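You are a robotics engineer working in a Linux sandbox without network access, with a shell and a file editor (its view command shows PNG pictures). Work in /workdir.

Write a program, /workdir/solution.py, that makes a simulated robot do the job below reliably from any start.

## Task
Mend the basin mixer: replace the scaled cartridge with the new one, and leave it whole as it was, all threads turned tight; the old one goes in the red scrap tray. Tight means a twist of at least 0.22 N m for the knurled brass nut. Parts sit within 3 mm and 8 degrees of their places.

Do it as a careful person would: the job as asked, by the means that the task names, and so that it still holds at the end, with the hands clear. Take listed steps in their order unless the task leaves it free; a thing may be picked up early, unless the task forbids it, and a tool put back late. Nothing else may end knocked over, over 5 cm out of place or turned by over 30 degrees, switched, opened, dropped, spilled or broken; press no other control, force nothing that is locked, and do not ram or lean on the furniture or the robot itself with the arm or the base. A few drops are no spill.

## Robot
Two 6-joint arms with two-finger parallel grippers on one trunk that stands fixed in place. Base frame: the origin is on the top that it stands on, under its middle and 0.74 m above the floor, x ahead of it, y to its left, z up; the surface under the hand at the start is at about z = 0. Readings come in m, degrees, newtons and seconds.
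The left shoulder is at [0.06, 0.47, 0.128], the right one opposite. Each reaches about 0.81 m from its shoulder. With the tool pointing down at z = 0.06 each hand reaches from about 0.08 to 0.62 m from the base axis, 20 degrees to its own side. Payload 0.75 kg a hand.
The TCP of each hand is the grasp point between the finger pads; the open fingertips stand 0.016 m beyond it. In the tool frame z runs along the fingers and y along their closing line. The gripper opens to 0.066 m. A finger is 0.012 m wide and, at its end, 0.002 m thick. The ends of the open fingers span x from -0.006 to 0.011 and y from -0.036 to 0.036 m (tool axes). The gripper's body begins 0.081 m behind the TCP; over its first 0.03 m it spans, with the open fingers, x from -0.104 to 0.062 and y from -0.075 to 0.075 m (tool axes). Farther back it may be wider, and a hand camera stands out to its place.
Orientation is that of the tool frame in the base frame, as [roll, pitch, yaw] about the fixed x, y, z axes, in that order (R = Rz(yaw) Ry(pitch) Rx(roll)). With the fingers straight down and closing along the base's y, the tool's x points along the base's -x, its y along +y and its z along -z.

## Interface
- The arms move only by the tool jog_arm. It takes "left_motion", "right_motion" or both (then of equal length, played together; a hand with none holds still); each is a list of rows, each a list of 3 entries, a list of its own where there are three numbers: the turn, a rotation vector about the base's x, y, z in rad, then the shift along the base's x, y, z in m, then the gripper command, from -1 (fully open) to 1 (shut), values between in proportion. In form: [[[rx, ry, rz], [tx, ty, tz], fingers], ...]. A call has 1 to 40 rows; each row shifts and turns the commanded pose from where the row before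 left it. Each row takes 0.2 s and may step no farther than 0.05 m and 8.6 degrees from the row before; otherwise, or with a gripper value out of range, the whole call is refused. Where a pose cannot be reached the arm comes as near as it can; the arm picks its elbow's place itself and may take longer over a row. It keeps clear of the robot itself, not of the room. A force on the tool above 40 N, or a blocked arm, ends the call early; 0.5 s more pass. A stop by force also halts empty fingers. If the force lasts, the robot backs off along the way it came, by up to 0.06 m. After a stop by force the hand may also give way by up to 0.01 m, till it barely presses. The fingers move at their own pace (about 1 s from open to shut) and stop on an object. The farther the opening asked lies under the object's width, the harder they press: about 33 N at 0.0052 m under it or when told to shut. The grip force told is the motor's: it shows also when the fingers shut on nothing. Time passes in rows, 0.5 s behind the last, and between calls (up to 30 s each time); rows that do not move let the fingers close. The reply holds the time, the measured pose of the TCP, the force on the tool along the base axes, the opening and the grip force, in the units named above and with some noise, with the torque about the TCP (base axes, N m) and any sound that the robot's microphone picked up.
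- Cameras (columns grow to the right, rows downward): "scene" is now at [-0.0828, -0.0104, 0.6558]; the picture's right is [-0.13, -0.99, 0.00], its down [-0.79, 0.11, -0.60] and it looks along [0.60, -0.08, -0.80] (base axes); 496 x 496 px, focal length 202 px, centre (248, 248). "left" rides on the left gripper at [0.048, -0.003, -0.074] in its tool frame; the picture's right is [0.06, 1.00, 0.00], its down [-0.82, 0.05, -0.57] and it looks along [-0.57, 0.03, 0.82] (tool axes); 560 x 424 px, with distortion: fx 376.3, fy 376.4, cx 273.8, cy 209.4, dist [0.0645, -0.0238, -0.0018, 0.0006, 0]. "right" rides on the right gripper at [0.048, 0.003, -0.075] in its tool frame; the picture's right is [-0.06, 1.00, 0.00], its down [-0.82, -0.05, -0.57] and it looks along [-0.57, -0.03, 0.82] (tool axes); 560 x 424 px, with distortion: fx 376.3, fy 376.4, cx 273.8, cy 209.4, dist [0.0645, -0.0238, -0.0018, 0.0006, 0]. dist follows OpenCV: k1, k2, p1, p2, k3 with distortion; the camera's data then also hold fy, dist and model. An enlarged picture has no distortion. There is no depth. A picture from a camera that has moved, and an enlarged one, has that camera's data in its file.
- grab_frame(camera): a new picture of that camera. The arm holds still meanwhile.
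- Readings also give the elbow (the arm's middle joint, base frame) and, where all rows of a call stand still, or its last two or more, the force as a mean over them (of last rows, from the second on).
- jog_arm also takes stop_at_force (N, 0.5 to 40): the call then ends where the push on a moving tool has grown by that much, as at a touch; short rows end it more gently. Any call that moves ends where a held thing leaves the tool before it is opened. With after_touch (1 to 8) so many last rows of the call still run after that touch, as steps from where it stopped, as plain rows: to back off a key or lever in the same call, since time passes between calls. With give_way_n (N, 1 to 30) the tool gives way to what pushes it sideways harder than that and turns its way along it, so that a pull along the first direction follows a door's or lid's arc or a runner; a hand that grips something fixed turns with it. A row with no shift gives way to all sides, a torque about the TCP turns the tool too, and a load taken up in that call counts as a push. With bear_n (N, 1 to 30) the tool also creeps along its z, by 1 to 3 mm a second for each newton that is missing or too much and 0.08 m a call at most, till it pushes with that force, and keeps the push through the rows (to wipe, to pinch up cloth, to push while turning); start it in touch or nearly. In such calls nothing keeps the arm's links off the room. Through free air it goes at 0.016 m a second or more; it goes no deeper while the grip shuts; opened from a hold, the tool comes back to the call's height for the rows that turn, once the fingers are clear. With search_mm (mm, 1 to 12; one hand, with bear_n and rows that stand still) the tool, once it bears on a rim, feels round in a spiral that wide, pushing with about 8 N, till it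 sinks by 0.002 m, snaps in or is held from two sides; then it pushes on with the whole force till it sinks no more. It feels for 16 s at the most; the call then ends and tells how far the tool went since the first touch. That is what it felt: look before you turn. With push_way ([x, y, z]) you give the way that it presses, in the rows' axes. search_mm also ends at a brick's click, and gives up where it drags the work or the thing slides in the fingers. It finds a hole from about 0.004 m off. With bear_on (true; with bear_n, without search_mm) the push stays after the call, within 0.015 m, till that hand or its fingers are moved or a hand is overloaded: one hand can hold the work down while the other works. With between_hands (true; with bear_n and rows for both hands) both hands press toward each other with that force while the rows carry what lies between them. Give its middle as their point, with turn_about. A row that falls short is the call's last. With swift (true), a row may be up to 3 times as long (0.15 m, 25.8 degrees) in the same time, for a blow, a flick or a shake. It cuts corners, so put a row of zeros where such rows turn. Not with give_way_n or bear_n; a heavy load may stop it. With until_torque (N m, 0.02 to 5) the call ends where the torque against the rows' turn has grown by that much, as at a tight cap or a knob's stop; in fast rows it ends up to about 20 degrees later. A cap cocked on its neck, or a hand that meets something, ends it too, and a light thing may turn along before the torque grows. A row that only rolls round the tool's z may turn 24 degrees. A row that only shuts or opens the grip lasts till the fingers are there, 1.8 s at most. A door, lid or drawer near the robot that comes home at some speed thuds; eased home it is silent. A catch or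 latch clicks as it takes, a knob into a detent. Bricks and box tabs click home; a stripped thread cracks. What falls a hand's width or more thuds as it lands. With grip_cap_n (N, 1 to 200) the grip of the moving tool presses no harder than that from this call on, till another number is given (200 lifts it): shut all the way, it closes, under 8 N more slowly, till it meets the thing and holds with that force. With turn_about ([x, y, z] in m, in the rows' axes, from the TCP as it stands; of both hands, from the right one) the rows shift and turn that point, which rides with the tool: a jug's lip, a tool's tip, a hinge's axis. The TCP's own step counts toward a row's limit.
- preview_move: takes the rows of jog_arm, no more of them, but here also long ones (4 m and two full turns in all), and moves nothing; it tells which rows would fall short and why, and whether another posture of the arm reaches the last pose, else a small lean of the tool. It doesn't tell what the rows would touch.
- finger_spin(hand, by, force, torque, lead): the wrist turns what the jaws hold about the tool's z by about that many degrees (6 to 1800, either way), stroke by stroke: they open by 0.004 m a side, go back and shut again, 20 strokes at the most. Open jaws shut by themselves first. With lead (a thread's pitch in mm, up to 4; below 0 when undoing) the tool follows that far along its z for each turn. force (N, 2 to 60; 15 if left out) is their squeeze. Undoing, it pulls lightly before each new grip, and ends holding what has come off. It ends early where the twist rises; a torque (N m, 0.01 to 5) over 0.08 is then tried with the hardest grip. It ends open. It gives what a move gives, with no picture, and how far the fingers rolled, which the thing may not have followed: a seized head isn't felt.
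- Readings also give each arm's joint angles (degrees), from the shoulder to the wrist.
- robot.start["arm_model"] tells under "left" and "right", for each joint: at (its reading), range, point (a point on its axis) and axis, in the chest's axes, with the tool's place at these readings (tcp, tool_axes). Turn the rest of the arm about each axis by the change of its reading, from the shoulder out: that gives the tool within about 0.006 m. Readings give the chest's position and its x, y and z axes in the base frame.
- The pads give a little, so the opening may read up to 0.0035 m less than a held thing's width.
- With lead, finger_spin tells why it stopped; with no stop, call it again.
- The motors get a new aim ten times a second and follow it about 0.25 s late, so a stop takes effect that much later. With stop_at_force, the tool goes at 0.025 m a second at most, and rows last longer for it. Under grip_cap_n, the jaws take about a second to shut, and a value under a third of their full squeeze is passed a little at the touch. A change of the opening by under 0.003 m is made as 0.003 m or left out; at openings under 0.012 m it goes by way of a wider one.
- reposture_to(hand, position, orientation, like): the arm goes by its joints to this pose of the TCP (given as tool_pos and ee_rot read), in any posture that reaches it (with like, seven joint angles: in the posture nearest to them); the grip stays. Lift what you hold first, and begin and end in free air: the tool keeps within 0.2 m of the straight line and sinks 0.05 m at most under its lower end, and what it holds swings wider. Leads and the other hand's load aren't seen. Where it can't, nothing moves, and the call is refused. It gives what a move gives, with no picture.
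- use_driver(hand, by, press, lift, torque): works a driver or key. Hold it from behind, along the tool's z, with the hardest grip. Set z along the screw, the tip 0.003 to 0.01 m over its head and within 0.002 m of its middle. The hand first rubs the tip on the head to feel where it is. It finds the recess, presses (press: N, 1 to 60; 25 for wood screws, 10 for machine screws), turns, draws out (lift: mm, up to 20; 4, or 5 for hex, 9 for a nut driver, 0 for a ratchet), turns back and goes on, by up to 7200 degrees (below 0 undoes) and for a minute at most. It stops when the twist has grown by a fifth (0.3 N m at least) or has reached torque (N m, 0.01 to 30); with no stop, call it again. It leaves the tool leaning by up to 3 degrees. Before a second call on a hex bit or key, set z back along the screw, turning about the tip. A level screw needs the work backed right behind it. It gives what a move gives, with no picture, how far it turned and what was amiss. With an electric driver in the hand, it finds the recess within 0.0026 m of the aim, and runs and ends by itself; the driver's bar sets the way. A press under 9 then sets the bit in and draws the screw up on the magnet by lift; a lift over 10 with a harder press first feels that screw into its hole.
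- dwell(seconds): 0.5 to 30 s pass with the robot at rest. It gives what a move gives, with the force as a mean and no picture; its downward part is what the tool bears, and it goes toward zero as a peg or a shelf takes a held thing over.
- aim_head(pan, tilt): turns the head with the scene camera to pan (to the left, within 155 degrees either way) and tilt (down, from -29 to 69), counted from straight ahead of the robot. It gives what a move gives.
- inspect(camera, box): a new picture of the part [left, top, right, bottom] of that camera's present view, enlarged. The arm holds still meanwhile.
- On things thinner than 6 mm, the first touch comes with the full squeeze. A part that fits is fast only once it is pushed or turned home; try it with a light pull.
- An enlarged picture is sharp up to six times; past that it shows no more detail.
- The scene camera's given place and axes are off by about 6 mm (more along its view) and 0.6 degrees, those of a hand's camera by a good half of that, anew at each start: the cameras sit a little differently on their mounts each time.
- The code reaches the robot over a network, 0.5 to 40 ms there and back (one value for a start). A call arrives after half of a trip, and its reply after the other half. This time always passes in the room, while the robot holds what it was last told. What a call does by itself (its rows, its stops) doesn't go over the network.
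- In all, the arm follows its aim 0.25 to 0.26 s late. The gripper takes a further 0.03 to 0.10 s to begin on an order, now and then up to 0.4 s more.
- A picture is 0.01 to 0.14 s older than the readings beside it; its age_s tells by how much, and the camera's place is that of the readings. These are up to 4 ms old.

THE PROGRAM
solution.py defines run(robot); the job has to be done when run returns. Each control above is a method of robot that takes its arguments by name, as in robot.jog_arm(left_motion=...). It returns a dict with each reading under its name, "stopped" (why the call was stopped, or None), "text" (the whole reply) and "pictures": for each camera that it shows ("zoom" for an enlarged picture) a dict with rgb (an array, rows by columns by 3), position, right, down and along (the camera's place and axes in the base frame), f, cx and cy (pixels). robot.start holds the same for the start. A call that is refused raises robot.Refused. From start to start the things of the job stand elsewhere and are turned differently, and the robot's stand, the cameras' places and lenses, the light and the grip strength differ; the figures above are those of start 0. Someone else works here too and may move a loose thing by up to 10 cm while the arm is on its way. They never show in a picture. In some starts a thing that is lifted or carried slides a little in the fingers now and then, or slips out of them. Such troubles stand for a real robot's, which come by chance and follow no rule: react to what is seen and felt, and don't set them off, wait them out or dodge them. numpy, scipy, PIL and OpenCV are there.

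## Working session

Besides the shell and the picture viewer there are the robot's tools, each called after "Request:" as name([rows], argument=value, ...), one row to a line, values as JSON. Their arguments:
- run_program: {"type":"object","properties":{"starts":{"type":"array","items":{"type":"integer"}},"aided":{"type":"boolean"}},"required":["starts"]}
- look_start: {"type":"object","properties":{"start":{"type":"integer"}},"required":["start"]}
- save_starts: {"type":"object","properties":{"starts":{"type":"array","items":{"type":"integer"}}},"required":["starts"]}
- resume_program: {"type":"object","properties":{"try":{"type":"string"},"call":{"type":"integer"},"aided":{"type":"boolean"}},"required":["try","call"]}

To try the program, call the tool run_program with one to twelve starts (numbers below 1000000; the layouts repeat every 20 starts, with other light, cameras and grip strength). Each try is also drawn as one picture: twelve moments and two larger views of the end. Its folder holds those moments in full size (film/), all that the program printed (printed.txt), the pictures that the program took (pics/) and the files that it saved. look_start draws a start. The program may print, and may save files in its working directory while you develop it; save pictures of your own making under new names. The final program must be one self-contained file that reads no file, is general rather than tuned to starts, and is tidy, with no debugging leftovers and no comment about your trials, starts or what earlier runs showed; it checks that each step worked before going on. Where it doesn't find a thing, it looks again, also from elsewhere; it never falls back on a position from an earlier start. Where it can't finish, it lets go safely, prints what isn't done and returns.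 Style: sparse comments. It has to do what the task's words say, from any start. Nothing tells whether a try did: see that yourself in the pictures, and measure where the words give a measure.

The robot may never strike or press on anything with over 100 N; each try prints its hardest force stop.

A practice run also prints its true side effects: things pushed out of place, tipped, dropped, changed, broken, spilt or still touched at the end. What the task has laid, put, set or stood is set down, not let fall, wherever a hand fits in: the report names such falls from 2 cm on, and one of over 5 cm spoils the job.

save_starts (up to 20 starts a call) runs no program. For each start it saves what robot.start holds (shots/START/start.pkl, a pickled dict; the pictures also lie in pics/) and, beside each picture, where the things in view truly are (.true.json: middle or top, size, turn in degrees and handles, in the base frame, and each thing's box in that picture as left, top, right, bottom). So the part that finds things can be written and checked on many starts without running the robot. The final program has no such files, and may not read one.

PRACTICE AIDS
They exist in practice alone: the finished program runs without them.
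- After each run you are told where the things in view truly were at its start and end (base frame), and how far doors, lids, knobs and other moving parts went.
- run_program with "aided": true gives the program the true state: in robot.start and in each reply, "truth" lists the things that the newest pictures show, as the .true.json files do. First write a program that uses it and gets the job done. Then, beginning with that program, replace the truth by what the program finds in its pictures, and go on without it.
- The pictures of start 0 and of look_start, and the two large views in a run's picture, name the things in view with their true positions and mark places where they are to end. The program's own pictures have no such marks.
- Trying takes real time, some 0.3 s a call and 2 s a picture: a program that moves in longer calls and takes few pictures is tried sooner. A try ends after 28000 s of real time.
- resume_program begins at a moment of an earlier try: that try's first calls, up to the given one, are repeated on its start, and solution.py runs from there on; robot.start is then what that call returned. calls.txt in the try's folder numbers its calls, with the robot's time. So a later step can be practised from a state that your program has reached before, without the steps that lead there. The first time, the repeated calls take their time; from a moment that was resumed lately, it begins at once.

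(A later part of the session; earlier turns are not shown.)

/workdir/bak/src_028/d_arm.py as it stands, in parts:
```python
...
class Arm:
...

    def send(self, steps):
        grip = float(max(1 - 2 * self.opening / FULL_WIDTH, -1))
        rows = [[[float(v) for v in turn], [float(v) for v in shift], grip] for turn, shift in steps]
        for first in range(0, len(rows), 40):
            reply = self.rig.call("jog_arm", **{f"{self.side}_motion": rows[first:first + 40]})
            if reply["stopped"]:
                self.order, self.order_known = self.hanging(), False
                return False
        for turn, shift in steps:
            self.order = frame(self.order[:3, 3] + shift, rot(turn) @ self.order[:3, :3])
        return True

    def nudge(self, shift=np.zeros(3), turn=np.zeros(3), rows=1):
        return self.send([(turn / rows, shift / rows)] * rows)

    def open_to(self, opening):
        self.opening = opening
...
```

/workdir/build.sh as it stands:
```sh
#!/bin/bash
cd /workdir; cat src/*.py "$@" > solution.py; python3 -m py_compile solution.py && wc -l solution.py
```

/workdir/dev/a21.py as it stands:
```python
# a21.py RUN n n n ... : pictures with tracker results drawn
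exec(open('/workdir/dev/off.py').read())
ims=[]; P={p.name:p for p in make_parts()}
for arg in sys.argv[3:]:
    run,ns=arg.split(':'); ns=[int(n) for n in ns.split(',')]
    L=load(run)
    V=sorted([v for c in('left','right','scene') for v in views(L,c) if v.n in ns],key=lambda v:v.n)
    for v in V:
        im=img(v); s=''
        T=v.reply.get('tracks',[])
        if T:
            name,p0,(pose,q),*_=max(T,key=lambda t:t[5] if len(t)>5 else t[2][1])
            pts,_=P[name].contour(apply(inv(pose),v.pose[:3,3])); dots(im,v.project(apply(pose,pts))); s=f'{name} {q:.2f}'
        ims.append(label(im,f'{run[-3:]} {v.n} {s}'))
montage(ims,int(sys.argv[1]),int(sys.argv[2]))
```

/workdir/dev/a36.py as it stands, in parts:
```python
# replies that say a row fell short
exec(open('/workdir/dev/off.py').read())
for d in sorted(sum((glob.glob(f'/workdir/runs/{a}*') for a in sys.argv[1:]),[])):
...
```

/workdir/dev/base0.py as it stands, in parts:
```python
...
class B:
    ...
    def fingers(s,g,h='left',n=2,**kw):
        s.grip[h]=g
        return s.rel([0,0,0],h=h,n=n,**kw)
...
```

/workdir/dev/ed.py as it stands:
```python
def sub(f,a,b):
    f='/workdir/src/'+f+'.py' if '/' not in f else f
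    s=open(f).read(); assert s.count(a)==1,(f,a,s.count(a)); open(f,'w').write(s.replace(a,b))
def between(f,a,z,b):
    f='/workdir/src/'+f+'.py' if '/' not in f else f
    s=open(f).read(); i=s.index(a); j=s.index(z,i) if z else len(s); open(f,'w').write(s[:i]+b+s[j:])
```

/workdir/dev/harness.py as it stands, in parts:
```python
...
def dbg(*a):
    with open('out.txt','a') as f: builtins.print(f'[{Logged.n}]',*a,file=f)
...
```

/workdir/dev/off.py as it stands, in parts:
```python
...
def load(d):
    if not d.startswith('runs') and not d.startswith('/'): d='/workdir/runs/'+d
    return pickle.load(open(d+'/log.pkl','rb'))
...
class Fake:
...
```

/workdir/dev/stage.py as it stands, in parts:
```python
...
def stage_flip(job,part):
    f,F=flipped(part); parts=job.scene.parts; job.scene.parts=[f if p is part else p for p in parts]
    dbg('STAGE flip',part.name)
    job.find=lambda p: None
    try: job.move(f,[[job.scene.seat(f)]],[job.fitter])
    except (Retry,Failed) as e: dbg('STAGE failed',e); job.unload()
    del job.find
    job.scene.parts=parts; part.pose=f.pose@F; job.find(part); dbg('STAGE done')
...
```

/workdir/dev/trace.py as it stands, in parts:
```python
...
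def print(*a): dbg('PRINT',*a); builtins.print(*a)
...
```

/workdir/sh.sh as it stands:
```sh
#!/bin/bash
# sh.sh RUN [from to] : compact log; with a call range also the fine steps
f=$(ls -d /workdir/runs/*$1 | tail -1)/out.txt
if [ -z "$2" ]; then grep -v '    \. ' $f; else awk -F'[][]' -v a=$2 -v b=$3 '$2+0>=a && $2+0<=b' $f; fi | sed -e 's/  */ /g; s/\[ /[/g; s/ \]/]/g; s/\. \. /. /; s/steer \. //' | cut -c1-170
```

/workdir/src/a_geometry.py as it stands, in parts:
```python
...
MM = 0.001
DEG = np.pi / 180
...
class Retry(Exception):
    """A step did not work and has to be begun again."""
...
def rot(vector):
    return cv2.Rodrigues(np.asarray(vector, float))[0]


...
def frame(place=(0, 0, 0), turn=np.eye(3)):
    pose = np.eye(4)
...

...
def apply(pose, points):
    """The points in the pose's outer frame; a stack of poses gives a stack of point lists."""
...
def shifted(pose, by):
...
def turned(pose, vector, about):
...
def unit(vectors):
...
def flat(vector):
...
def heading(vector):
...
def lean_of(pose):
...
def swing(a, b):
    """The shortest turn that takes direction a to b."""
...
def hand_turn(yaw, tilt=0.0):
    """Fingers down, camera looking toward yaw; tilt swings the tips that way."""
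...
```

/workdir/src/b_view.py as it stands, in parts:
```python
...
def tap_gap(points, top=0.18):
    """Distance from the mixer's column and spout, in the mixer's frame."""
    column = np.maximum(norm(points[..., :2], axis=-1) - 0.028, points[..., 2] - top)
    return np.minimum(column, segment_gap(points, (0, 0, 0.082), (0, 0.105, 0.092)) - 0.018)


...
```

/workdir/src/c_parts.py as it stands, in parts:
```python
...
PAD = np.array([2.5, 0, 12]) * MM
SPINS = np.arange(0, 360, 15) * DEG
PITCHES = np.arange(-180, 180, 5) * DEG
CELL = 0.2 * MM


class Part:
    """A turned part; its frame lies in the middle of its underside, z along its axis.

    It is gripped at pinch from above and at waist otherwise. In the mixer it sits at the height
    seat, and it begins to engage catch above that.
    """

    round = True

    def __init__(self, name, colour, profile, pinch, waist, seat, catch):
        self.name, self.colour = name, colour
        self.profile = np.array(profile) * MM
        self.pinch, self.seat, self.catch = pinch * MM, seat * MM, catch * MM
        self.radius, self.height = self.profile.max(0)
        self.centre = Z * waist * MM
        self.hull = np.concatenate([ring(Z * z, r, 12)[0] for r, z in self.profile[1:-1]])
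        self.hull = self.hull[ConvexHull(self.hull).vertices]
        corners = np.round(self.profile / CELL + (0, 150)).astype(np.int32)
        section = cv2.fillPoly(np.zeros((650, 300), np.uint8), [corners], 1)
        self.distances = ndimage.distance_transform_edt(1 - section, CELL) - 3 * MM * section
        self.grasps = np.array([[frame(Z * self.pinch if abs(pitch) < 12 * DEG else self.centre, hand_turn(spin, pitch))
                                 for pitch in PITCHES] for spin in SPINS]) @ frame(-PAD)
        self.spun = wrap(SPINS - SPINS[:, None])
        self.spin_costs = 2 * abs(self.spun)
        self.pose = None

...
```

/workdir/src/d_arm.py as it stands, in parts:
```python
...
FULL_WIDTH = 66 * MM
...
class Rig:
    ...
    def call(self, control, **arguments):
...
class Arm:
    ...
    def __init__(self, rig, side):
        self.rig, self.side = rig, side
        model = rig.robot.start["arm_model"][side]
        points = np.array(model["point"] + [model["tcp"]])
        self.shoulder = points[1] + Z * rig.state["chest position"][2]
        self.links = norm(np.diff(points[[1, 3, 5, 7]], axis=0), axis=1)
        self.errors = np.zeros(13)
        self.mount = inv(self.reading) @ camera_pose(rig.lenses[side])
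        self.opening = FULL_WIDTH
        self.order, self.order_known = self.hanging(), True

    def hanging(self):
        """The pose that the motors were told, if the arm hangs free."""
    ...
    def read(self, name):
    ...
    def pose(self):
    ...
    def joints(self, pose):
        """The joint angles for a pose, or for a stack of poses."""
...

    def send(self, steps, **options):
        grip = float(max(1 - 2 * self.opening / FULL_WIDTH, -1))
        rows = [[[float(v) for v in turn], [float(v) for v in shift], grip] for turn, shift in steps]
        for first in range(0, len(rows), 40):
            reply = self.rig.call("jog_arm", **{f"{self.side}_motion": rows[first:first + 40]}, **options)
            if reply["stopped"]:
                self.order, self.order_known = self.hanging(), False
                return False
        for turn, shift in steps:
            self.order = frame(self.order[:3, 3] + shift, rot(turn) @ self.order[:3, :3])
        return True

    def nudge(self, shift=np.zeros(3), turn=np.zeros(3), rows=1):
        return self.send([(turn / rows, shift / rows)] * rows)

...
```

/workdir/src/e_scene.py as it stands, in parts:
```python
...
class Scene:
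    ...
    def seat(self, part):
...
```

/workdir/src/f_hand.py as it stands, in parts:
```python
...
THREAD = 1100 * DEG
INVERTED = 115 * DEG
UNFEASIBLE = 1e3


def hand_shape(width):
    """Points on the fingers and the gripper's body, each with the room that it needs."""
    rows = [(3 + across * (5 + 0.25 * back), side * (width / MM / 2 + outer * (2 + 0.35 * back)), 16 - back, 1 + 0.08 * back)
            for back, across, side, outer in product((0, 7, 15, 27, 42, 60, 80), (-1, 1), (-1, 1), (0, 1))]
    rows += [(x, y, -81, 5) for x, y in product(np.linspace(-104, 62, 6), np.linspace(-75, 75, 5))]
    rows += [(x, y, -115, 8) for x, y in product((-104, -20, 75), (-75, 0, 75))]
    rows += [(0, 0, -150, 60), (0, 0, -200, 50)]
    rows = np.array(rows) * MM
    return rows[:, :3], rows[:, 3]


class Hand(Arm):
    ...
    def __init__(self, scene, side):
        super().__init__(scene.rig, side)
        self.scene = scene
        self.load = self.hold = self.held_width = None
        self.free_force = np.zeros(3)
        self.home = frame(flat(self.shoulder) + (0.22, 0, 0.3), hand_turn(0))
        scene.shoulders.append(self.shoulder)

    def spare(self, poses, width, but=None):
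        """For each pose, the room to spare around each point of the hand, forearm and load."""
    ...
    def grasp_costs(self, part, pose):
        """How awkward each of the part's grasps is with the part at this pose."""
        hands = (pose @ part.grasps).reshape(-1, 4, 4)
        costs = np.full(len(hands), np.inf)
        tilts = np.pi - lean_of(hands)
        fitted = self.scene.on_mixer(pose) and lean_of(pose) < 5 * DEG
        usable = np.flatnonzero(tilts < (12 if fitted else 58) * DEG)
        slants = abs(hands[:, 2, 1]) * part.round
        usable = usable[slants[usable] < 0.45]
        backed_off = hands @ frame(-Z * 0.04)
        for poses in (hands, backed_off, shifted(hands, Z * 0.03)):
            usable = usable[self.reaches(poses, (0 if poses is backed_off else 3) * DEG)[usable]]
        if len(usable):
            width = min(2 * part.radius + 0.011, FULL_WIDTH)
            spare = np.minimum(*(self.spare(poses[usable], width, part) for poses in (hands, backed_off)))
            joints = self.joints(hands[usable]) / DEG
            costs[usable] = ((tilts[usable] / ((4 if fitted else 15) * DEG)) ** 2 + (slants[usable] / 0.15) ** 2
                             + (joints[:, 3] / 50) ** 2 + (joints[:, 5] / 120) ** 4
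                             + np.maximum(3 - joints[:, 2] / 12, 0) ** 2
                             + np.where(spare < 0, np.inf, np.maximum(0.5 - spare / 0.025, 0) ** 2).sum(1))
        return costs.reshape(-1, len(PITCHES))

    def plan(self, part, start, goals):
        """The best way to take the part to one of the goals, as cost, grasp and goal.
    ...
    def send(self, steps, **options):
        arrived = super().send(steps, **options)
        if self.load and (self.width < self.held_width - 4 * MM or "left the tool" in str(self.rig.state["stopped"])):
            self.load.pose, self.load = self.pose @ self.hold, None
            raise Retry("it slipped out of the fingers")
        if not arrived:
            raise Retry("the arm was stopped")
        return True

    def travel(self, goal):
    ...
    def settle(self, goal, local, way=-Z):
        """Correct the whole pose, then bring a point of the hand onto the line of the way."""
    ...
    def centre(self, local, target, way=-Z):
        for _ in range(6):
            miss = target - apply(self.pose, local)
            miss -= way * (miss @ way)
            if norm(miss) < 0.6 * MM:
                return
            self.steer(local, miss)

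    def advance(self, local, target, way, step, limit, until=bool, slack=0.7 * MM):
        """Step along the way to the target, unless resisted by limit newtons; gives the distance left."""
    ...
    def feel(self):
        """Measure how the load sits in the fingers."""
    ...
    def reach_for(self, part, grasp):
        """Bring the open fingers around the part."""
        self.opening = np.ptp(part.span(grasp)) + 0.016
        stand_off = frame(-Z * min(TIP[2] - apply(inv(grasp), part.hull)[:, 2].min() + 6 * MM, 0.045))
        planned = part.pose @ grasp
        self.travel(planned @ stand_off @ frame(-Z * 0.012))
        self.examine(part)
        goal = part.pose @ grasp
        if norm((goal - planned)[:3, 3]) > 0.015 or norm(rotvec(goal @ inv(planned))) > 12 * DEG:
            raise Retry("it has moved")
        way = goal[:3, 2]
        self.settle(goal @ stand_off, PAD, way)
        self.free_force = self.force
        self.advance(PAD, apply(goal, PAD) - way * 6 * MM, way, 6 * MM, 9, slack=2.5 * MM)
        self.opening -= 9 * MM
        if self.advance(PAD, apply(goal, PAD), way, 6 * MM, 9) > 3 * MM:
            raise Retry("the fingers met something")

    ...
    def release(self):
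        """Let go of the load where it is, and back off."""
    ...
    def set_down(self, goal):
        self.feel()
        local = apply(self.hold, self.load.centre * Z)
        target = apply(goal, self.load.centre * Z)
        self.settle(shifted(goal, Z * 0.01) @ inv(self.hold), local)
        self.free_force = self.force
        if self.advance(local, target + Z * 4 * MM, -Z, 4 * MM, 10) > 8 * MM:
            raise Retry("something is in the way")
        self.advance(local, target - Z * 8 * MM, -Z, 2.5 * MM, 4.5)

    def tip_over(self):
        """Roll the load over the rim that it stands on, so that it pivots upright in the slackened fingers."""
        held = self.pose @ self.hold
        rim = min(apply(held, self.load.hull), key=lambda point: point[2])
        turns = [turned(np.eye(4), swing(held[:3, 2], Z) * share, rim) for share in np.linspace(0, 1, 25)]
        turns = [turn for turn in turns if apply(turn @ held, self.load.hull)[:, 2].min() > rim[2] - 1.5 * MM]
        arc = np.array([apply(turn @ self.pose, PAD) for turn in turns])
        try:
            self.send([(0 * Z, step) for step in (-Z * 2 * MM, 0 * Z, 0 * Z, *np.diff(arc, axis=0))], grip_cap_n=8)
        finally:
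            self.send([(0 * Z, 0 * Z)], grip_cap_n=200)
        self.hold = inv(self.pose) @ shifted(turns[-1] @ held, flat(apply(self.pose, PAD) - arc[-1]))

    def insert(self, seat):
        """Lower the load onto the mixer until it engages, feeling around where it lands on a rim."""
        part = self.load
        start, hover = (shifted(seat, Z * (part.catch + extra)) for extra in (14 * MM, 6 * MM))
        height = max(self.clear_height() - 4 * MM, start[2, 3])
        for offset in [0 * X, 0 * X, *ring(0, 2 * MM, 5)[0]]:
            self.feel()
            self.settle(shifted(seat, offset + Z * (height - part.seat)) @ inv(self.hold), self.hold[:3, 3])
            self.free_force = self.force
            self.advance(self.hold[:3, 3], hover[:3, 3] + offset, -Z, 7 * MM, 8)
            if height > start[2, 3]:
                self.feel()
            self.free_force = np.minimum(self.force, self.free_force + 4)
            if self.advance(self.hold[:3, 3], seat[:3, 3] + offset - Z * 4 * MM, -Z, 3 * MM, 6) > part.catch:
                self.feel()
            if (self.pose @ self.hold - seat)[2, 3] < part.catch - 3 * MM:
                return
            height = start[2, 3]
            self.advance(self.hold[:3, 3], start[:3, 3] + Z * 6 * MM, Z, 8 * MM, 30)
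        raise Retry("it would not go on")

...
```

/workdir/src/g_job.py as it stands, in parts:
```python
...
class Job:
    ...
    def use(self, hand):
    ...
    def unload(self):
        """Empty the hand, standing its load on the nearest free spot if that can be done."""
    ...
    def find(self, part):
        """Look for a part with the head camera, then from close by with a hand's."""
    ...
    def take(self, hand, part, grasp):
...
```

```bash
cd /workdir && ./sh.sh 026_start221 262 282 | grep -v miss= | cut -c1-150; cat > dev/a37.py <<'EOF'
# drift between the tracked order and the hanging arm after each long call
exec(open('/workdir/dev/off.py').read())
L=load(sys.argv[1]); job=Job(Fake(L)); s=''
for n,name,kw,r in L[1:]:
    if name!='jog_arm': continue
    job.rig.state=r
    for h in job.hands:
        rows=kw.get(h.side+'_motion')
        if rows:
            for t,d,g in rows: h.order=frame(h.order[:3,3]+d,rot(t)@h.order[:3,:3])
            if len(rows)>8 and len(rows)<40: s+=f' {n}{h.side[0]}:{((h.hanging()-h.order)[:3,3]*1e3).round().astype(int)}'
print(re.sub(' +',' ',s))
EOF
python3 dev/a37.py 026_start221
```

```text
[263] settle F=[4.9 -6.5 0.1] Tz=0.03 w=23.5 pad=[371. -0.4 42.5] tilt=2.0 load=[370.9 -0.3 1.8] lean 0.3 yaw 0.5 
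[263] advance left=-2.2 limit=10 F=[4.9 -6.5 0.1] Tz=0.03 w=23.5 pad=[371. -0.4 42.5] tilt=2.0 load=[370.9 -0.3 1.8] lean 0.3 yaw 0.5 
[267] advance left=7.6 limit=4.5 F=[5.1 -7.8 6.7] Tz=0.04 w=23.5 pad=[370.1 -1.1 40.4] tilt=1.8 load=[369.8 -1.3 -0.4] lean 0.4 yaw 0.5 
[268] relax F=[-2.5 3.9 -1.6] Tz=0.0 w=23.5 pad=[369.4 -0.5 40.5] tilt=2.1 
[270] back_off F=[-2.6 2.8 1.3] Tz=-0.02 w=39.6 pad=[369.7 -1.3 88.8] tilt=1.5 
[272] examine q=0.87 [369.1 -0.2 -0.4] lean 0.3 yaw 0.5 TRUE c=[368.9 -0. 35.] foot=0.0 tilt=0 yaw=-89.0 
[273] travel F=[1. -0.3 -2.4] Tz=0.03 w=39.6 pad=[274.3 471.9 279.1] tilt=0.4 
[273] > reach_for right old cartridge at [369.1 -0.2 -0.4] lean 0.3 yaw 0.5 pitch 0 q=[57. 60. 35. 0. 85. 11.]
[274] travel F=[-4.9 -7. -1.3] Tz=-0.01 w=41.0 pad=[369. -2.4 93.] tilt=0.5 
[276] examine q=0.93 [370.7 0.7 0.2] lean 0.1 yaw 0.5 TRUE c=[368.9 -0. 35.] foot=0.0 tilt=0 yaw=-89.0 
[278] settle F=[-3.5 -5.3 -0.3] Tz=-0.03 w=41.0 pad=[370.7 0.5 79.9] tilt=0.1 
 1l:[0 1 2] 2r:[0 0 4] 7r:[ 0 -4 2] 10r:[-1 -4 2] 16r:[ 1 3 -5] 22r:[-2 1 6] 23l:[-2 3 0] 26l:[-2 2 1] 29l:[-2 1 0] 32l:[1 2 0] 35l:[ 2 -1 -2] 38l:[0 3 0] 41l:[0 3 0] 44l:[ 0 -1 -7] 47l:[-3 0 0] 82l:[1 0 4] 131l:[ 1 -1 5] 148l:[-2 3 0] 165l:[-1 2 0] 175l:[-1 3 -4] 177l:[-1 2 -1] 186l:[0 1 1] 188l:[-1 2 1] 192l:[-1 3 0] 194l:[-1 2 1] 199l:[0 2 1] 210l:[1 0 6] 225l:[0 3 0] 254l:[-2 1 2] 273l:[-3 2 -9] 274r:[ 0 -2 1] 299r:[-2 1 -6] 317r:[-1 2 1] 318l:[-2 2 -4] 337l:[ -1 1 -12] 373l:[-2 1 -1] 395l:[-3 6 -7] 449l:[-3 4 -6] 462l:[ -3 4 -10] 471l:[ -3 4 -10] 495l:[-1 2 -3] 517l:[-3 5 -9] 553l:[-2 2 -3] 574l:[-5 5 -9] 620l:[ -3 1 -11]
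```

```bash
cd /workdir && ./sh.sh 029_start243 392 445 | grep -v miss= | cut -c1-165; ./sh.sh 029_start243 240 256 | cut -c1-165;  python3 dev/a21.py 3 500 029_start243:$(grep "feel\|examine" runs/029_start243/out.txt | awk -F'[][]' '$2>340 && $2<490 {printf "%s,",$2}' | sed 's/,$//')
```

```text
[392] search [153. 110. 0.] q=0.98 E=0.56 [156.4 114.8 18.5] lean 178.4 yaw 180.0 TRUE c=[157.6 115.3 9.] foot=0.0 tilt=180 yaw=-137.0 cpu 5.5
[392] find nut [156.4 114.8 18.5] lean 178.4 yaw 180.0 TRUE c=[157.6 115.3 9.] foot=0.0 tilt=180 yaw=-137.0 cpu 6.1
[392] STAGE done
[392] > repeat =========== fit nut
[392] stopover 34.5 [180.3 84.6 22.9] lean 85.0 yaw 73.7 cpu 5.3
[392] > reach_for left nut at [156.4 114.8 18.5] lean 178.4 yaw 180.0 pitch 140 q=[-60. 17. 129. -81. 26. -62.]
[394] travel F=[0.2 -1.7 1.] Tz=-0.11 w=62.1 pad=[164.7 140.7 50.1] tilt=39.1 
[396] examine q=0.99 [155.3 114.9 17.] lean 179.1 yaw -180.0 TRUE c=[157.6 115.3 9.] foot=0.0 tilt=180 yaw=-137.0 
[402] settle F=[1.3 -0.2 0.9] Tz=-0.08 w=62.1 pad=[160.4 133.7 32.1] tilt=40.2 
[409] advance left=1.0 limit=9 F=[-0.3 2.6 1.1] Tz=-0.1 w=62.1 pad=[155.7 119.8 13.7] tilt=40.9 
[412] advance left=-0.8 limit=9 F=[-0.7 2.5 2.4] Tz=-0.11 w=54.1 pad=[155.6 114.2 8.1] tilt=41.1 
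[413] close_on F=[-0.2 2.2 0.1] Tz=0.02 w=46.4 pad=[155.6 113.3 7.5] tilt=41.1 load=[155.9 114.8 17.] lean 179.1 yaw -180.0 
[418] advance left=-0.6 limit=32 F=[0. 0.6 -3.1] Tz=0.07 w=46.4 pad=[156. 112.9 20.2] tilt=40.9 load=[156.3 114.4 29.7] lean 179.5 yaw -179.4 
[418] lift F=[0. 0.6 -3.1] Tz=0.07 w=46.4 pad=[156. 112.9 20.2] tilt=40.9 load=[156.3 114.4 29.7] lean 179.5 yaw -179.4 
[420] travel F=[-0.8 3.6 0.5] Tz=0.14 w=46.4 pad=[189.2 87. 45.] tilt=53.5 load=[180. 89.4 45.8] lean 85.2 yaw 73.9 
[420] > set_down [180.3 84.6 22.9] lean 85.0 yaw 73.7
[422] feel q=0.88 hold=[8.2 0.2 5.] [180.6 89.2 44.7] lean 85.7 yaw 74.3 TRUE c=[189.6 88.4 45.] foot=0.011 tilt=86 yaw=69.0 
[428] settle F=[-0.2 2.9 0.8] Tz=-0.01 w=46.4 pad=[189.5 82. 32.2] tilt=53.6 load=[180.8 84.6 31.7] lean 85.7 yaw 74.1 
[432] advance left=0.4 limit=10 F=[0. -0.3 1.2] Tz=0.13 w=46.4 pad=[188.6 80.2 27.9] tilt=53.4 load=[179.9 82.8 27.5] lean 85.9 yaw 74.2 
[436] advance left=9.0 limit=4.5 F=[-1.6 4.7 10.2] Tz=-0.07 w=46.4 pad=[189.2 82.1 24.5] tilt=53.8 load=[180.5 84.7 24.] lean 85.5 yaw 74.3 
[437] CAP {'grip_cap_n': 8} F=[0.1 -0.7 6.4] Tz=0.09 w=44.3 pad=[161.1 88.2 8.4] tilt=53.6 load=[152.4 90.7 7.9] lean 85.7 yaw 74.6 grip 5.7
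[438] CAP {'grip_cap_n': 200} F=[0.3 0.2 8.2] Tz=-0.05 w=44.3 pad=[161.1 88. 8.4] tilt=53.7 load=[152.4 90.6 7.9] lean 85.6 yaw 74.5 grip 32.6
[438] tip_over F=[0.3 0.2 8.2] Tz=-0.05 w=44.3 pad=[161.1 88. 8.4] tilt=53.7 load=[161. 88.4 1.] lean 0.0 yaw 61.5 
[439] relax F=[0.8 -2.1 2.1] Tz=-0.1 w=44.1 pad=[161. 88.2 8.4] tilt=53.7 
[441] back_off F=[1.1 -0.8 -2.4] Tz=-0.11 w=60.0 pad=[129.4 100.1 25.6] tilt=53.5 
[443] travel F=[-2.4 -0.9 -2.6] Tz=0.02 w=60.0 pad=[276.2 470.4 289.7] tilt=0.3 
[444] tray [352.5 -103.7 0.] lean 0.0 yaw 0.5
[445] search [195. 68. 0.] q=0.98 E=0.54 [197.2 73.4 18.8] lean 178.8 yaw 180.0 cpu 5.6
[445] find nut [197.2 73.4 18.8] lean 178.8 yaw 180.0 cpu 5.9
[445] stopover 32.7 [419.1 101.2 23.7] lean 85.0 yaw -21.4 cpu 5.7
[445] > reach_for left nut at [197.2 73.4 18.8] lean 178.8 yaw 180.0 pitch 140 q=[-87. 27. 113. 67. 37. 69.]
[240] examine q=0.91 [246.6 303.5 -0.7] lean 0.1 yaw 0.1 TRUE c=[248.4 303.4 14.] foot=0.0 tilt=0 yaw=-90.0 
[240] STAGE flip cover
[240] stopover 28.4 [204.6 303.9 25.7] lean 85.0 yaw 15.0 cpu 3.2
[240] > reach_for left cover at [246.5 303.5 27.] lean 179.9 yaw -179.9 pitch 140 q=[-27. 31. 105. -17. 80. -18.]
[241] travel F=[0.4 -0.2 2.2] Tz=0.0 w=65.9 pad=[280.3 304. 51.7] tilt=39.5 
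[243] examine q=0.95 [246.5 303.9 26.5] lean 179.6 yaw -179.9 TRUE c=[248.4 303.4 14.] foot=0.0 tilt=0 yaw=-90.0 
[245] miss=[-0.7 -1.2 0.6] step=0.0 at=[271.3 303.6 36.3] F=[0.1 -0.3 -0.4] w=65.9 
[246] miss=[-0.7 0.3 0.6] step=0.0 at=[271.1 303.6 36.3] F=[-0.6 0.2 0.3] w=65.9 
[247] miss=[-0.5 0.3 0.5] step=0.0 at=[270.3 304.2 36.1] F=[1.5 -1.7 0.3] w=65.9 
[247] settle F=[1.5 -1.7 0.3] Tz=-0.01 w=65.9 pad=[270.3 304.2 36.1] tilt=40.6 
[248] miss=[-0.2 -0.2 0.1] step=4.6 at=[266.5 304.4 34.2] F=[1.4 -1.2 1.8] w=65.9 
[249] miss=[0.7 -0.4 -0.6] step=3.0 at=[265.4 303.9 32.7] F=[1.7 -1.2 2.4] w=65.9 
[250] miss=[0.7 0. -0.6] step=3.2 at=[265.3 303.4 28.5] F=[0.7 -0.6 1.6] w=65.9 
[251] miss=[-0.7 0.4 0.6] step=3.0 at=[263.1 304.2 26.5] F=[1.4 0.6 1.] w=65.9 
[252] miss=[-0.6 -0.2 0.5] step=3.4 at=[261.3 304. 24.3] F=[4.1 0.4 3.8] w=65.9 
[253] miss=[-0.6 -0.1 0.5] step=3.4 at=[259.8 305.2 22.9] F=[6. 0.5 5.3] w=65.9 
[254] miss=[-0. -0. 0.] step=4.1 at=[259.7 305.4 21.2] F=[8.7 2.3 7.9] w=65.9 
[254] advance left=12.4 limit=9 F=[8.7 2.3 7.9] Tz=0.42 w=65.9 pad=[259.7 305.4 21.2] tilt=41.0 
[254] advance left=18.4 limit=9 F=[8.7 2.3 7.9] Tz=0.42 w=65.9 pad=[259.7 305.4 21.2] tilt=41.0 
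[254] ! reach_for Retry the fingers met something
[254] STAGE failed the fingers met something
[255] relax F=[7.6 1.3 1.5] Tz=0.41 w=59.9 pad=[258.4 305.7 21.8] tilt=41.3 
```

View /tmp/m.png

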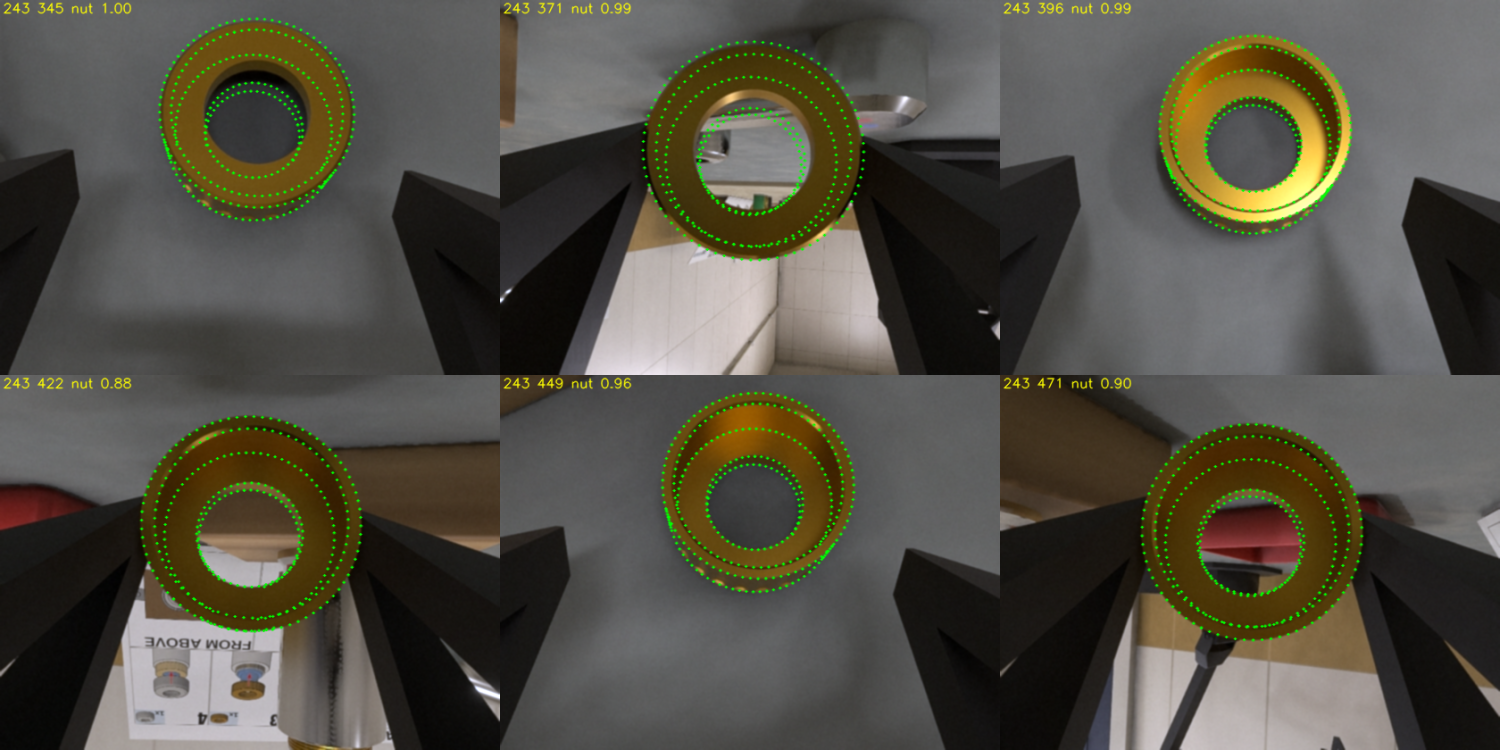

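```bash
cd /workdir && cat > /tmp/e.py <<'EOF'
exec(open('/workdir/dev/ed.py').read())
between('d_arm','    def send(self, steps, **options):','    def nudge(','''    def send(self, steps):
        """Play turns and shifts; tells whether the arm went along with them."""
        grip = float(max(1 - 2 * self.opening / FULL_WIDTH, -1))
        for first in range(0, len(steps), 40):
            rows = [[turn.tolist(), shift.tolist(), grip] for turn, shift in steps[first:first + 40]]
            reply = self.rig.call("jog_arm", **{f"{self.side}_motion": rows})
            for turn, shift, _ in rows:
                self.order = frame(self.order[:3, 3] + shift, rot(turn) @ self.order[:3, :3])
            self.shortfalls = self.shortfalls + 1 if "out of reach" in reply["text"] else 0
            if reply["stopped"] or self.shortfalls:
                self.order, self.order_known = self.hanging(), False
            if reply["stopped"] or self.shortfalls % 4 == 3:
                return False
        return True

''')
sub('d_arm','''        self.order, self.order_known = self.hanging(), True

    def hanging''','''        self.order, self.order_known, self.shortfalls = self.hanging(), True, 0

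    def hanging''')
sub('f_hand','''    def send(self, steps, **options):
        arrived = super().send(steps, **options)
''','''    def give_up(self, reason):
        """End a step that was blocked; later plans avoid this pose."""
        self.snags.append(self.pose)
        raise Retry(reason)

    def send(self, steps):
        arrived = super().send(steps)
''')
sub('f_hand','''            raise Retry("the arm was stopped")''','''            self.give_up("the arm was stopped")''')
sub('f_hand','''            raise Retry("the fingers met something")''','''            self.give_up("the fingers met something")''')
sub('f_hand','''            raise Retry("something is in the way")''','''            self.give_up("something is in the way")''')
sub('f_hand','''        self.free_force = np.zeros(3)
''','''        self.free_force, self.snags = np.zeros(3), []
''')
between('f_hand','    def tip_over(self):','    def insert(','''    def tip_over(self):
        """Drag the load's rim along the table while bearing down, so that it pivots upright in the fingers."""
        held = self.pose @ self.hold
        height = apply(self.pose, PAD)[2] - apply(held, self.load.hull)[:, 2].min()
        self.nudge(-Z * 4 * MM)
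        self.nudge(-unit(flat(held[:3, 2])) * 0.035 - Z * (height - 0.012), rows=24)
        self.hold = inv(self.pose) @ turned(self.pose @ self.hold, swing(held[:3, 2], Z), apply(self.pose, PAD))

''')
sub('f_hand','''            if norm(miss) < 0.6 * MM:
''','''            if norm(miss) < 0.6 * MM or norm(self.force) > 18:
''')
sub('f_hand','''    rows += [(x, y, -115, 8) for x, y in product((-104, -20, 75), (-75, 0, 75))]
''','''    rows += [(x, y, -110, 8) for x, y in product(np.linspace(-104, 75, 6), (-75, 0, 75))]
''')
between('f_hand','''            joints = self.joints(hands[usable]) / DEG
''','''        return costs.reshape(-1, len(PITCHES))''','''            joints = self.joints(hands[usable]) / DEG
            strains = [tilts[usable] / ((4 if fitted else 15) * DEG), slants[usable] / 0.15, abs(joints[:, 3]) / 50,
                       (joints[:, 5] / 120) ** 2, (36 - joints[:, 2]) / 12, (joints[:, 2] - 130) / 3,
                       2.5 - spare[:, FINGER_POINTS:].min(1) / 0.01, *(0.5 - spare.T / 0.025)]
            strains += [4 - norm((hands[usable] - snag) * (4, 4, 4, 60), axis=(1, 2)) for snag in self.snags]
            costs[usable] = np.where(spare.min(1) < 0, np.inf, (np.maximum(strains, 0) ** 2).sum(0))
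''')
sub('f_hand','''UNFEASIBLE = 1e3
''','''UNFEASIBLE = 1e3
FINGER_POINTS = 56
''')
sub('b_view','(0, 0.105, 0.092)) - 0.018','(0, 0.11, 0.092)) - 0.018')
sub('c_parts','''        self.grasps = np.array([[frame(Z * self.pinch if abs(pitch) < 12 * DEG else self.centre, hand_turn(spin, pitch))
                                 for pitch in PITCHES] for spin in SPINS]) @ frame(-PAD)
''','''        heights = np.select([abs(PITCHES) < 12 * DEG, abs(PITCHES) < INVERTED], [pinch, waist], waist / 2) * MM
        self.grasps = np.array([[frame(Z * height, hand_turn(spin, pitch)) for height, pitch in zip(heights, PITCHES)]
                                for spin in SPINS]) @ frame(-PAD)
''')
sub('c_parts','''    It is gripped at pinch from above and at waist otherwise. In the mixer it sits at the height
    seat, and it begins to engage catch above that.''','''    It is gripped at the height pinch from above, at waist from the side and nearer its rim from below.
    In the mixer it sits at the height seat, and it begins to engage catch above that.''')
sub('f_hand','INVERTED = 115 * DEG\n','')
sub('c_parts','CELL = 0.2 * MM\n','INVERTED = 115 * DEG\nCELL = 0.2 * MM\n')
EOF
python3 /tmp/e.py && cat > dev/stage3.py <<'EOF'
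# staging: flips only
def flip_fully(s,part):
    for _ in range(3):
        if lean_of(part.pose)<150*DEG: stage_flip(s,part)
def steps(s):
    yield 'prep',s.prepare
    for part in (s.lever,s.cover,s.nut):
        yield 'off',partial(s.repeat,s.lay_aside,s.is_off,part)
        yield 'flip',partial(flip_fully,s,part)
        yield 'right',partial(right,s,part)
Job.steps=steps
EOF
(OMP_NUM_THREADS=1 timeout 560 python3 -u dev/fake.py 0 1 2 3 4 5 6 7 8 9 > /tmp/f1.txt 2>&1 &  OMP_NUM_THREADS=1 timeout 560 python3 -u dev/fake.py 10 11 12 13 14 15 16 17 18 19 > /tmp/f2.txt 2>&1; wait); cat /tmp/f1.txt /tmp/f2.txt | cut -c1-420
```

```text
0 [6, 8] 374 1422 5s L:lev(0.30,0.12)t5r-145 L:cov(0.30,0.10)t0r33 L:nut(0.30,0.10)t0r3 L:old(0.30,0.10)t10r20 L:new(0.22,0.20)t0r75 L:nut(0.13,0.18)t0r1 L:nut(0.30,0.10)t0r-0 L:cov(0.16,0.27)t0r26 L:lev(0.28,0.30)t5r-124
1 [5, 8] 377 1514 11s L:lev(0.25,0.12)t0r42 L:cov(0.25,0.10)t0r27 L:nut(0.25,0.10)t5r-119 L:old(0.25,0.10)t0r12 R:old(0.37,0.00)t0r27 L:new(0.22,-0.05)t0r3 L:nut(0.25,0.30)t5r-107 L:nut(0.25,0.10)t0r0 L:cov(0.13,0.15)t0r12 L:lev(0.16,0.27)t0r39
2 [6, 8] 448 1739 23s L:lev(0.31,0.08)t0r31 L:cov(0.31,0.06)t0r-73 L:nut(0.31,0.06)t0r106 L:old(0.31,0.06)t0r1 R:old(0.22,-0.06)t0r-51 R:new(0.14,-0.14)t0r-44 L:new(0.22,-0.06)t0r-13 L:nut(0.19,0.06)t0r93 L:nut(0.31,0.06)t0r-0 L:cov(0.28,0.27)t0r-57 L:lev(0.19,0.18)t0r22
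3 [6, 8] 382 1536 10s L:lev(0.32,0.12)t10r38 L:cov(0.32,0.10)t0r19 L:nut(0.32,0.10)t5r-128 L:old(0.32,0.10)t0r4 R:old(0.19,0.03)t0r-29 L:new(0.17,-0.06)t0r-19 L:nut(0.31,0.30)t0r-118 L:nut(0.32,0.10)t0r0 L:cov(0.16,0.15)t0r2 L:lev(0.22,0.24)t10r43
4 [5, 8] 385 1523 10s L:lev(0.20,0.12)t5r23 L:cov(0.20,0.10)t5r-125 L:nut(0.20,0.10)t0r-83 L:old(0.20,0.10)t0r6 R:old(0.22,-0.03)t0r55 L:new(0.32,-0.05)t5r27 L:nut(0.31,0.21)t0r-69 L:nut(0.20,0.10)t0r-0 L:cov(0.22,0.30)t5r-96 L:lev(0.10,0.24)t5r11
5 [6, 8] 408 1649 11s L:lev(0.31,0.12)t0r34 L:cov(0.31,0.10)t5r-127 L:nut(0.31,0.10)t0r34 L:old(0.31,0.10)t0r5 R:old(0.19,0.00)t0r-30 L:new(0.24,-0.10)t5r3 L:nut(0.19,0.12)t0r100 L:nut(0.31,0.10)t0r-0 L:cov(0.28,0.30)t5r-120 L:lev(0.19,0.24)t0r27
6 [6, 8] 387 1539 9s L:lev(0.24,0.07)t0r24 L:cov(0.24,0.05)t5r-123 L:nut(0.24,0.05)t5r-93 L:old(0.24,0.05)t5r-35 L:new(0.24,-0.13)t15r20 L:new(0.37,0.12)t0r11 L:nut(0.31,0.21)t5r-87 L:nut(0.24,0.05)t0r0 L:cov(0.22,0.24)t5r-139 L:lev(0.13,0.18)t0r13
7 [6, 8] 429 1662 14s L:lev(0.30,0.11)t0r33 L:cov(0.30,0.09)t0r-117 L:nut(0.30,0.09)t0r18 L:old(0.30,0.09)t0r-12 R:old(0.25,-0.06)t0r-10 R:new(0.17,-0.19)t0r-6 L:new(0.22,-0.06)t0r-13 L:nut(0.13,0.12)t0r-1 L:nut(0.30,0.09)t0r-0 L:cov(0.28,0.30)t0r-127 L:lev(0.19,0.21)t0r25
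8 [5, 8] 355 1364 4s L:lev(0.16,0.17)t5r19 L:cov(0.16,0.15)t0r-72 L:nut(0.16,0.15)t0r-87 L:old(0.16,0.15)t10r3 L:new(0.13,0.01)t0r9 L:nut(0.34,0.36)t0r-63 L:nut(0.16,0.15)t0r-0 L:cov(0.28,0.18)t0r-52 L:lev(0.25,0.33)t0r35
9 [5, 8] 378 1514 20s L:lev(0.26,0.12)t0r28 L:cov(0.26,0.10)t0r28 L:nut(0.26,0.10)t5r-118 L:old(0.26,0.10)t0r14 R:old(0.37,0.00)t0r-18 L:new(0.15,0.01)t0r-4 L:nut(0.25,0.30)t5r-121 L:nut(0.26,0.10)t0r-0 L:cov(0.13,0.15)t0r13 L:lev(0.16,0.27)t0r24
10 [5, 8] 394 1528 6s L:lev(0.25,0.17)t0r30 L:cov(0.25,0.15)t5r-115 L:nut(0.25,0.15)t0r90 L:old(0.25,0.15)t0r1 L:new(0.32,0.22)t5r-82 L:nut(0.13,0.12)t0r70 L:nut(0.25,0.15)t0r-0 L:cov(0.28,0.33)t5r-83 L:lev(0.10,0.24)t0r9
11 [5, 8] 413 1610 13s L:lev(0.31,0.17)t0r38 L:cov(0.31,0.15)t0r113 L:nut(0.31,0.15)t0r-67 L:old(0.31,0.15)t0r-22 R:old(0.37,0.00)t0r27 R:new(0.21,-0.14)t0r6 L:new(0.25,-0.03)t0r-9 L:nut(0.28,0.36)t0r-123 L:nut(0.31,0.15)t0r0 L:cov(0.19,0.15)t0r96 L:lev(0.19,0.27)t0r30
12 [6, 8] 380 1564 4s L:lev(0.25,0.07)t5r26 L:cov(0.25,0.05)t5r-122 L:nut(0.25,0.05)t0r25 R:old(0.25,0.05)t5r-6 L:new(0.16,-0.11)t5r-5 L:nut(0.13,0.09)t0r5 L:nut(0.25,0.05)t0r-0 L:cov(0.25,0.24)t5r-118 L:lev(0.16,0.21)t5r23
13 [6, 8] 408 1616 9s L:lev(0.31,0.12)t0r34 L:cov(0.31,0.10)t5r-127 L:nut(0.31,0.10)t0r34 L:old(0.31,0.10)t0r20 R:old(0.31,-0.03)t5r64 L:new(0.20,0.02)t0r-13 L:nut(0.19,0.12)t0r100 L:nut(0.31,0.10)t0r0 L:cov(0.28,0.30)t5r-119 L:lev(0.19,0.24)t0r28
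14 [6, 8] 371 1358 4s R:lev(0.32,0.01)t5r-30 R:cov(0.32,-0.01)t0r-29 R:nut(0.32,-0.01)t0r0 R:old(0.32,-0.01)t0r15 R:new(0.42,-0.12)t0r-1 R:nut(0.13,-0.24)t0r28 R:nut(0.32,-0.01)t0r0 R:cov(0.19,0.03)t0r-15 R:lev(0.16,-0.12)t5r-20
15 [6, 8] 403 1521 8s L:lev(0.31,0.08)t0r31 L:cov(0.31,0.06)t5r1 L:nut(0.31,0.06)t0r16 L:old(0.31,0.06)t10r18 R:new(0.38,-0.25)t0r-41 L:new(0.13,-0.03)t0r-52 L:nut(0.16,0.06)t0r14 L:nut(0.31,0.06)t0r0 L:cov(0.28,0.24)t5r15 L:lev(0.19,0.18)t0r22
16 [6, 8] 408 1638 8s L:lev(0.25,0.07)t10r28 L:cov(0.25,0.05)t5r-122 L:nut(0.25,0.05)t0r25 R:old(0.25,0.05)t5r10 R:new(0.21,-0.14)t0r5 L:new(0.16,-0.09)t0r-35 L:nut(0.13,0.09)t0r6 L:nut(0.25,0.05)t0r0 L:cov(0.25,0.24)t5r-117 L:lev(0.16,0.21)t10r28
17 [5, 8] 407 1595 21s L:lev(0.30,0.13)t0r-147 L:cov(0.30,0.11)t5r-114 L:nut(0.30,0.11)t0r32 L:old(0.30,0.11)t0r3 R:old(0.31,-0.03)t0r60 L:new(0.21,-0.02)t0r-13 L:nut(0.16,0.12)t0r17 L:nut(0.30,0.11)t0r0 L:cov(0.28,0.30)t5r-121 L:lev(0.19,0.24)t0r-153
18 [6, 8] 406 1564 14s L:lev(0.31,0.12)t0r34 L:cov(0.31,0.10)t5r-128 L:nut(0.31,0.10)t0r19 L:old(0.31,0.10)t0r4 R:old(0.19,0.00)t0r-30 L:new(0.47,0.12)t0r5 L:nut(0.16,0.12)t0r20 L:nut(0.31,0.10)t0r-0 L:cov(0.28,0.30)t5r-120 L:lev(0.19,0.24)t0r27
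19 [6, 8] 379 1493 5s L:lev(0.31,0.12)t0r33 L:cov(0.31,0.10)t5r-113 L:nut(0.31,0.10)t0r18 L:old(0.31,0.10)t10r-126 L:new(0.20,0.04)t0r63 L:nut(0.16,0.12)t0r19 L:nut(0.31,0.10)t0r-0 L:cov(0.28,0.30)t5r-120 L:lev(0.19,0.24)t0r27
```

```bash
cd /workdir && cat > dev/stage3.py <<'EOF'
# staging by careful placing: flips, and parts hooked on the stem
def flip_fully(s,part):
    for _ in range(3):
        if lean_of(part.pose)<150*DEG: stage_flip(s,part)
def stage_hook(s,part):
    dbg('STAGE hook',part.name)
    at=frame((.007,0,.026),rot(Y*54*DEG)) if part is s.nut else frame((.004,0,.028),rot(Y*45*DEG))
    goals=[s.scene.seat(part)@frame(turn=rot(Z*y))@at for y in SPINS[::2]]
    h=s.use(s.fitter)
    try:
        c,grasp,goal=h.plan(part,part.pose,goals)
        if grasp is None: raise Retry('no plan')
        s.take(h,part,grasp); goal=goal@frame(turn=rot(Z*heading((grasp@h.hold)[:,0])))
        h.travel(shifted(goal,Z*.055)@inv(h.hold)); h.feel(); h.settle(shifted(goal,Z*.025)@inv(h.hold),h.hold[:3,3])
        h.free_force=h.force; h.advance(h.hold[:3,3],goal[:3,3]-Z*.002,-Z,3*MM,4.5); h.release()
    except (Retry,Failed) as e: dbg('STAGE failed',e); s.unload()
    s.find(part); dbg('STAGE done')
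def steps(s):
    yield 'prep',s.prepare
    for part in (s.lever,s.cover,s.nut):
        yield 'off',partial(s.repeat,s.lay_aside,s.is_off,part)
        yield 'flip',partial(flip_fully,s,part)
        yield 'right',partial(right,s,part)
        if part.round:
            yield 'hook',partial(stage_hook,s,part)
            yield 'fit',partial(s.repeat,s.fit,s.is_fitted,part)
            if part is s.cover: yield 'off',partial(s.repeat,s.lay_aside,s.is_off,part)
Job.steps=steps
EOF
./build.sh dev/harness.py dev/trace.py dev/stage.py dev/stage3.py && OMP_NUM_THREADS=1 timeout 500 python3 -u dev/fake2.py 5 1
```

```text
1843 solution.py
13 lever 180 gap9 5s L:lev(0.28,0.25)t45r-42 [room -3 3/89 pt157/165 load=True [0.278 0.251 0.048] 0.0s] tip 85->0 t50 padz 8 rel0 L:lev(0.46,0.19)t0r53 rel0
13 lever 90 gap10 42s L:lev(0.38,0.18)t15r-38 rel90 L:lev(0.40,0.36)t0r-22 rel35 L:lev(0.41,0.38)t0r-42 rel0
13 lever 270 gap35 3s L:lev(0.20,0.19)t0r95 rel35 L:lev(0.09,0.21)t0r7 rel0
13 cover 180 gap12 5s L:cov(0.21,0.17)t40r61 tip 85->0 t55 padz 8 rel0 L:cov(0.09,0.21)t0r-7 rel0
13 nut 180 gap35 4s L:nut(0.45,0.16)t40r-78 tip 85->0 t55 padz 8 rel0 L:nut(0.46,0.16)t0r52 rel0
13 cover 90 gap35 3s L:cov(0.29,0.31)t35r69 rel0 L:cov(0.34,0.33)t0r-11 rel0
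```

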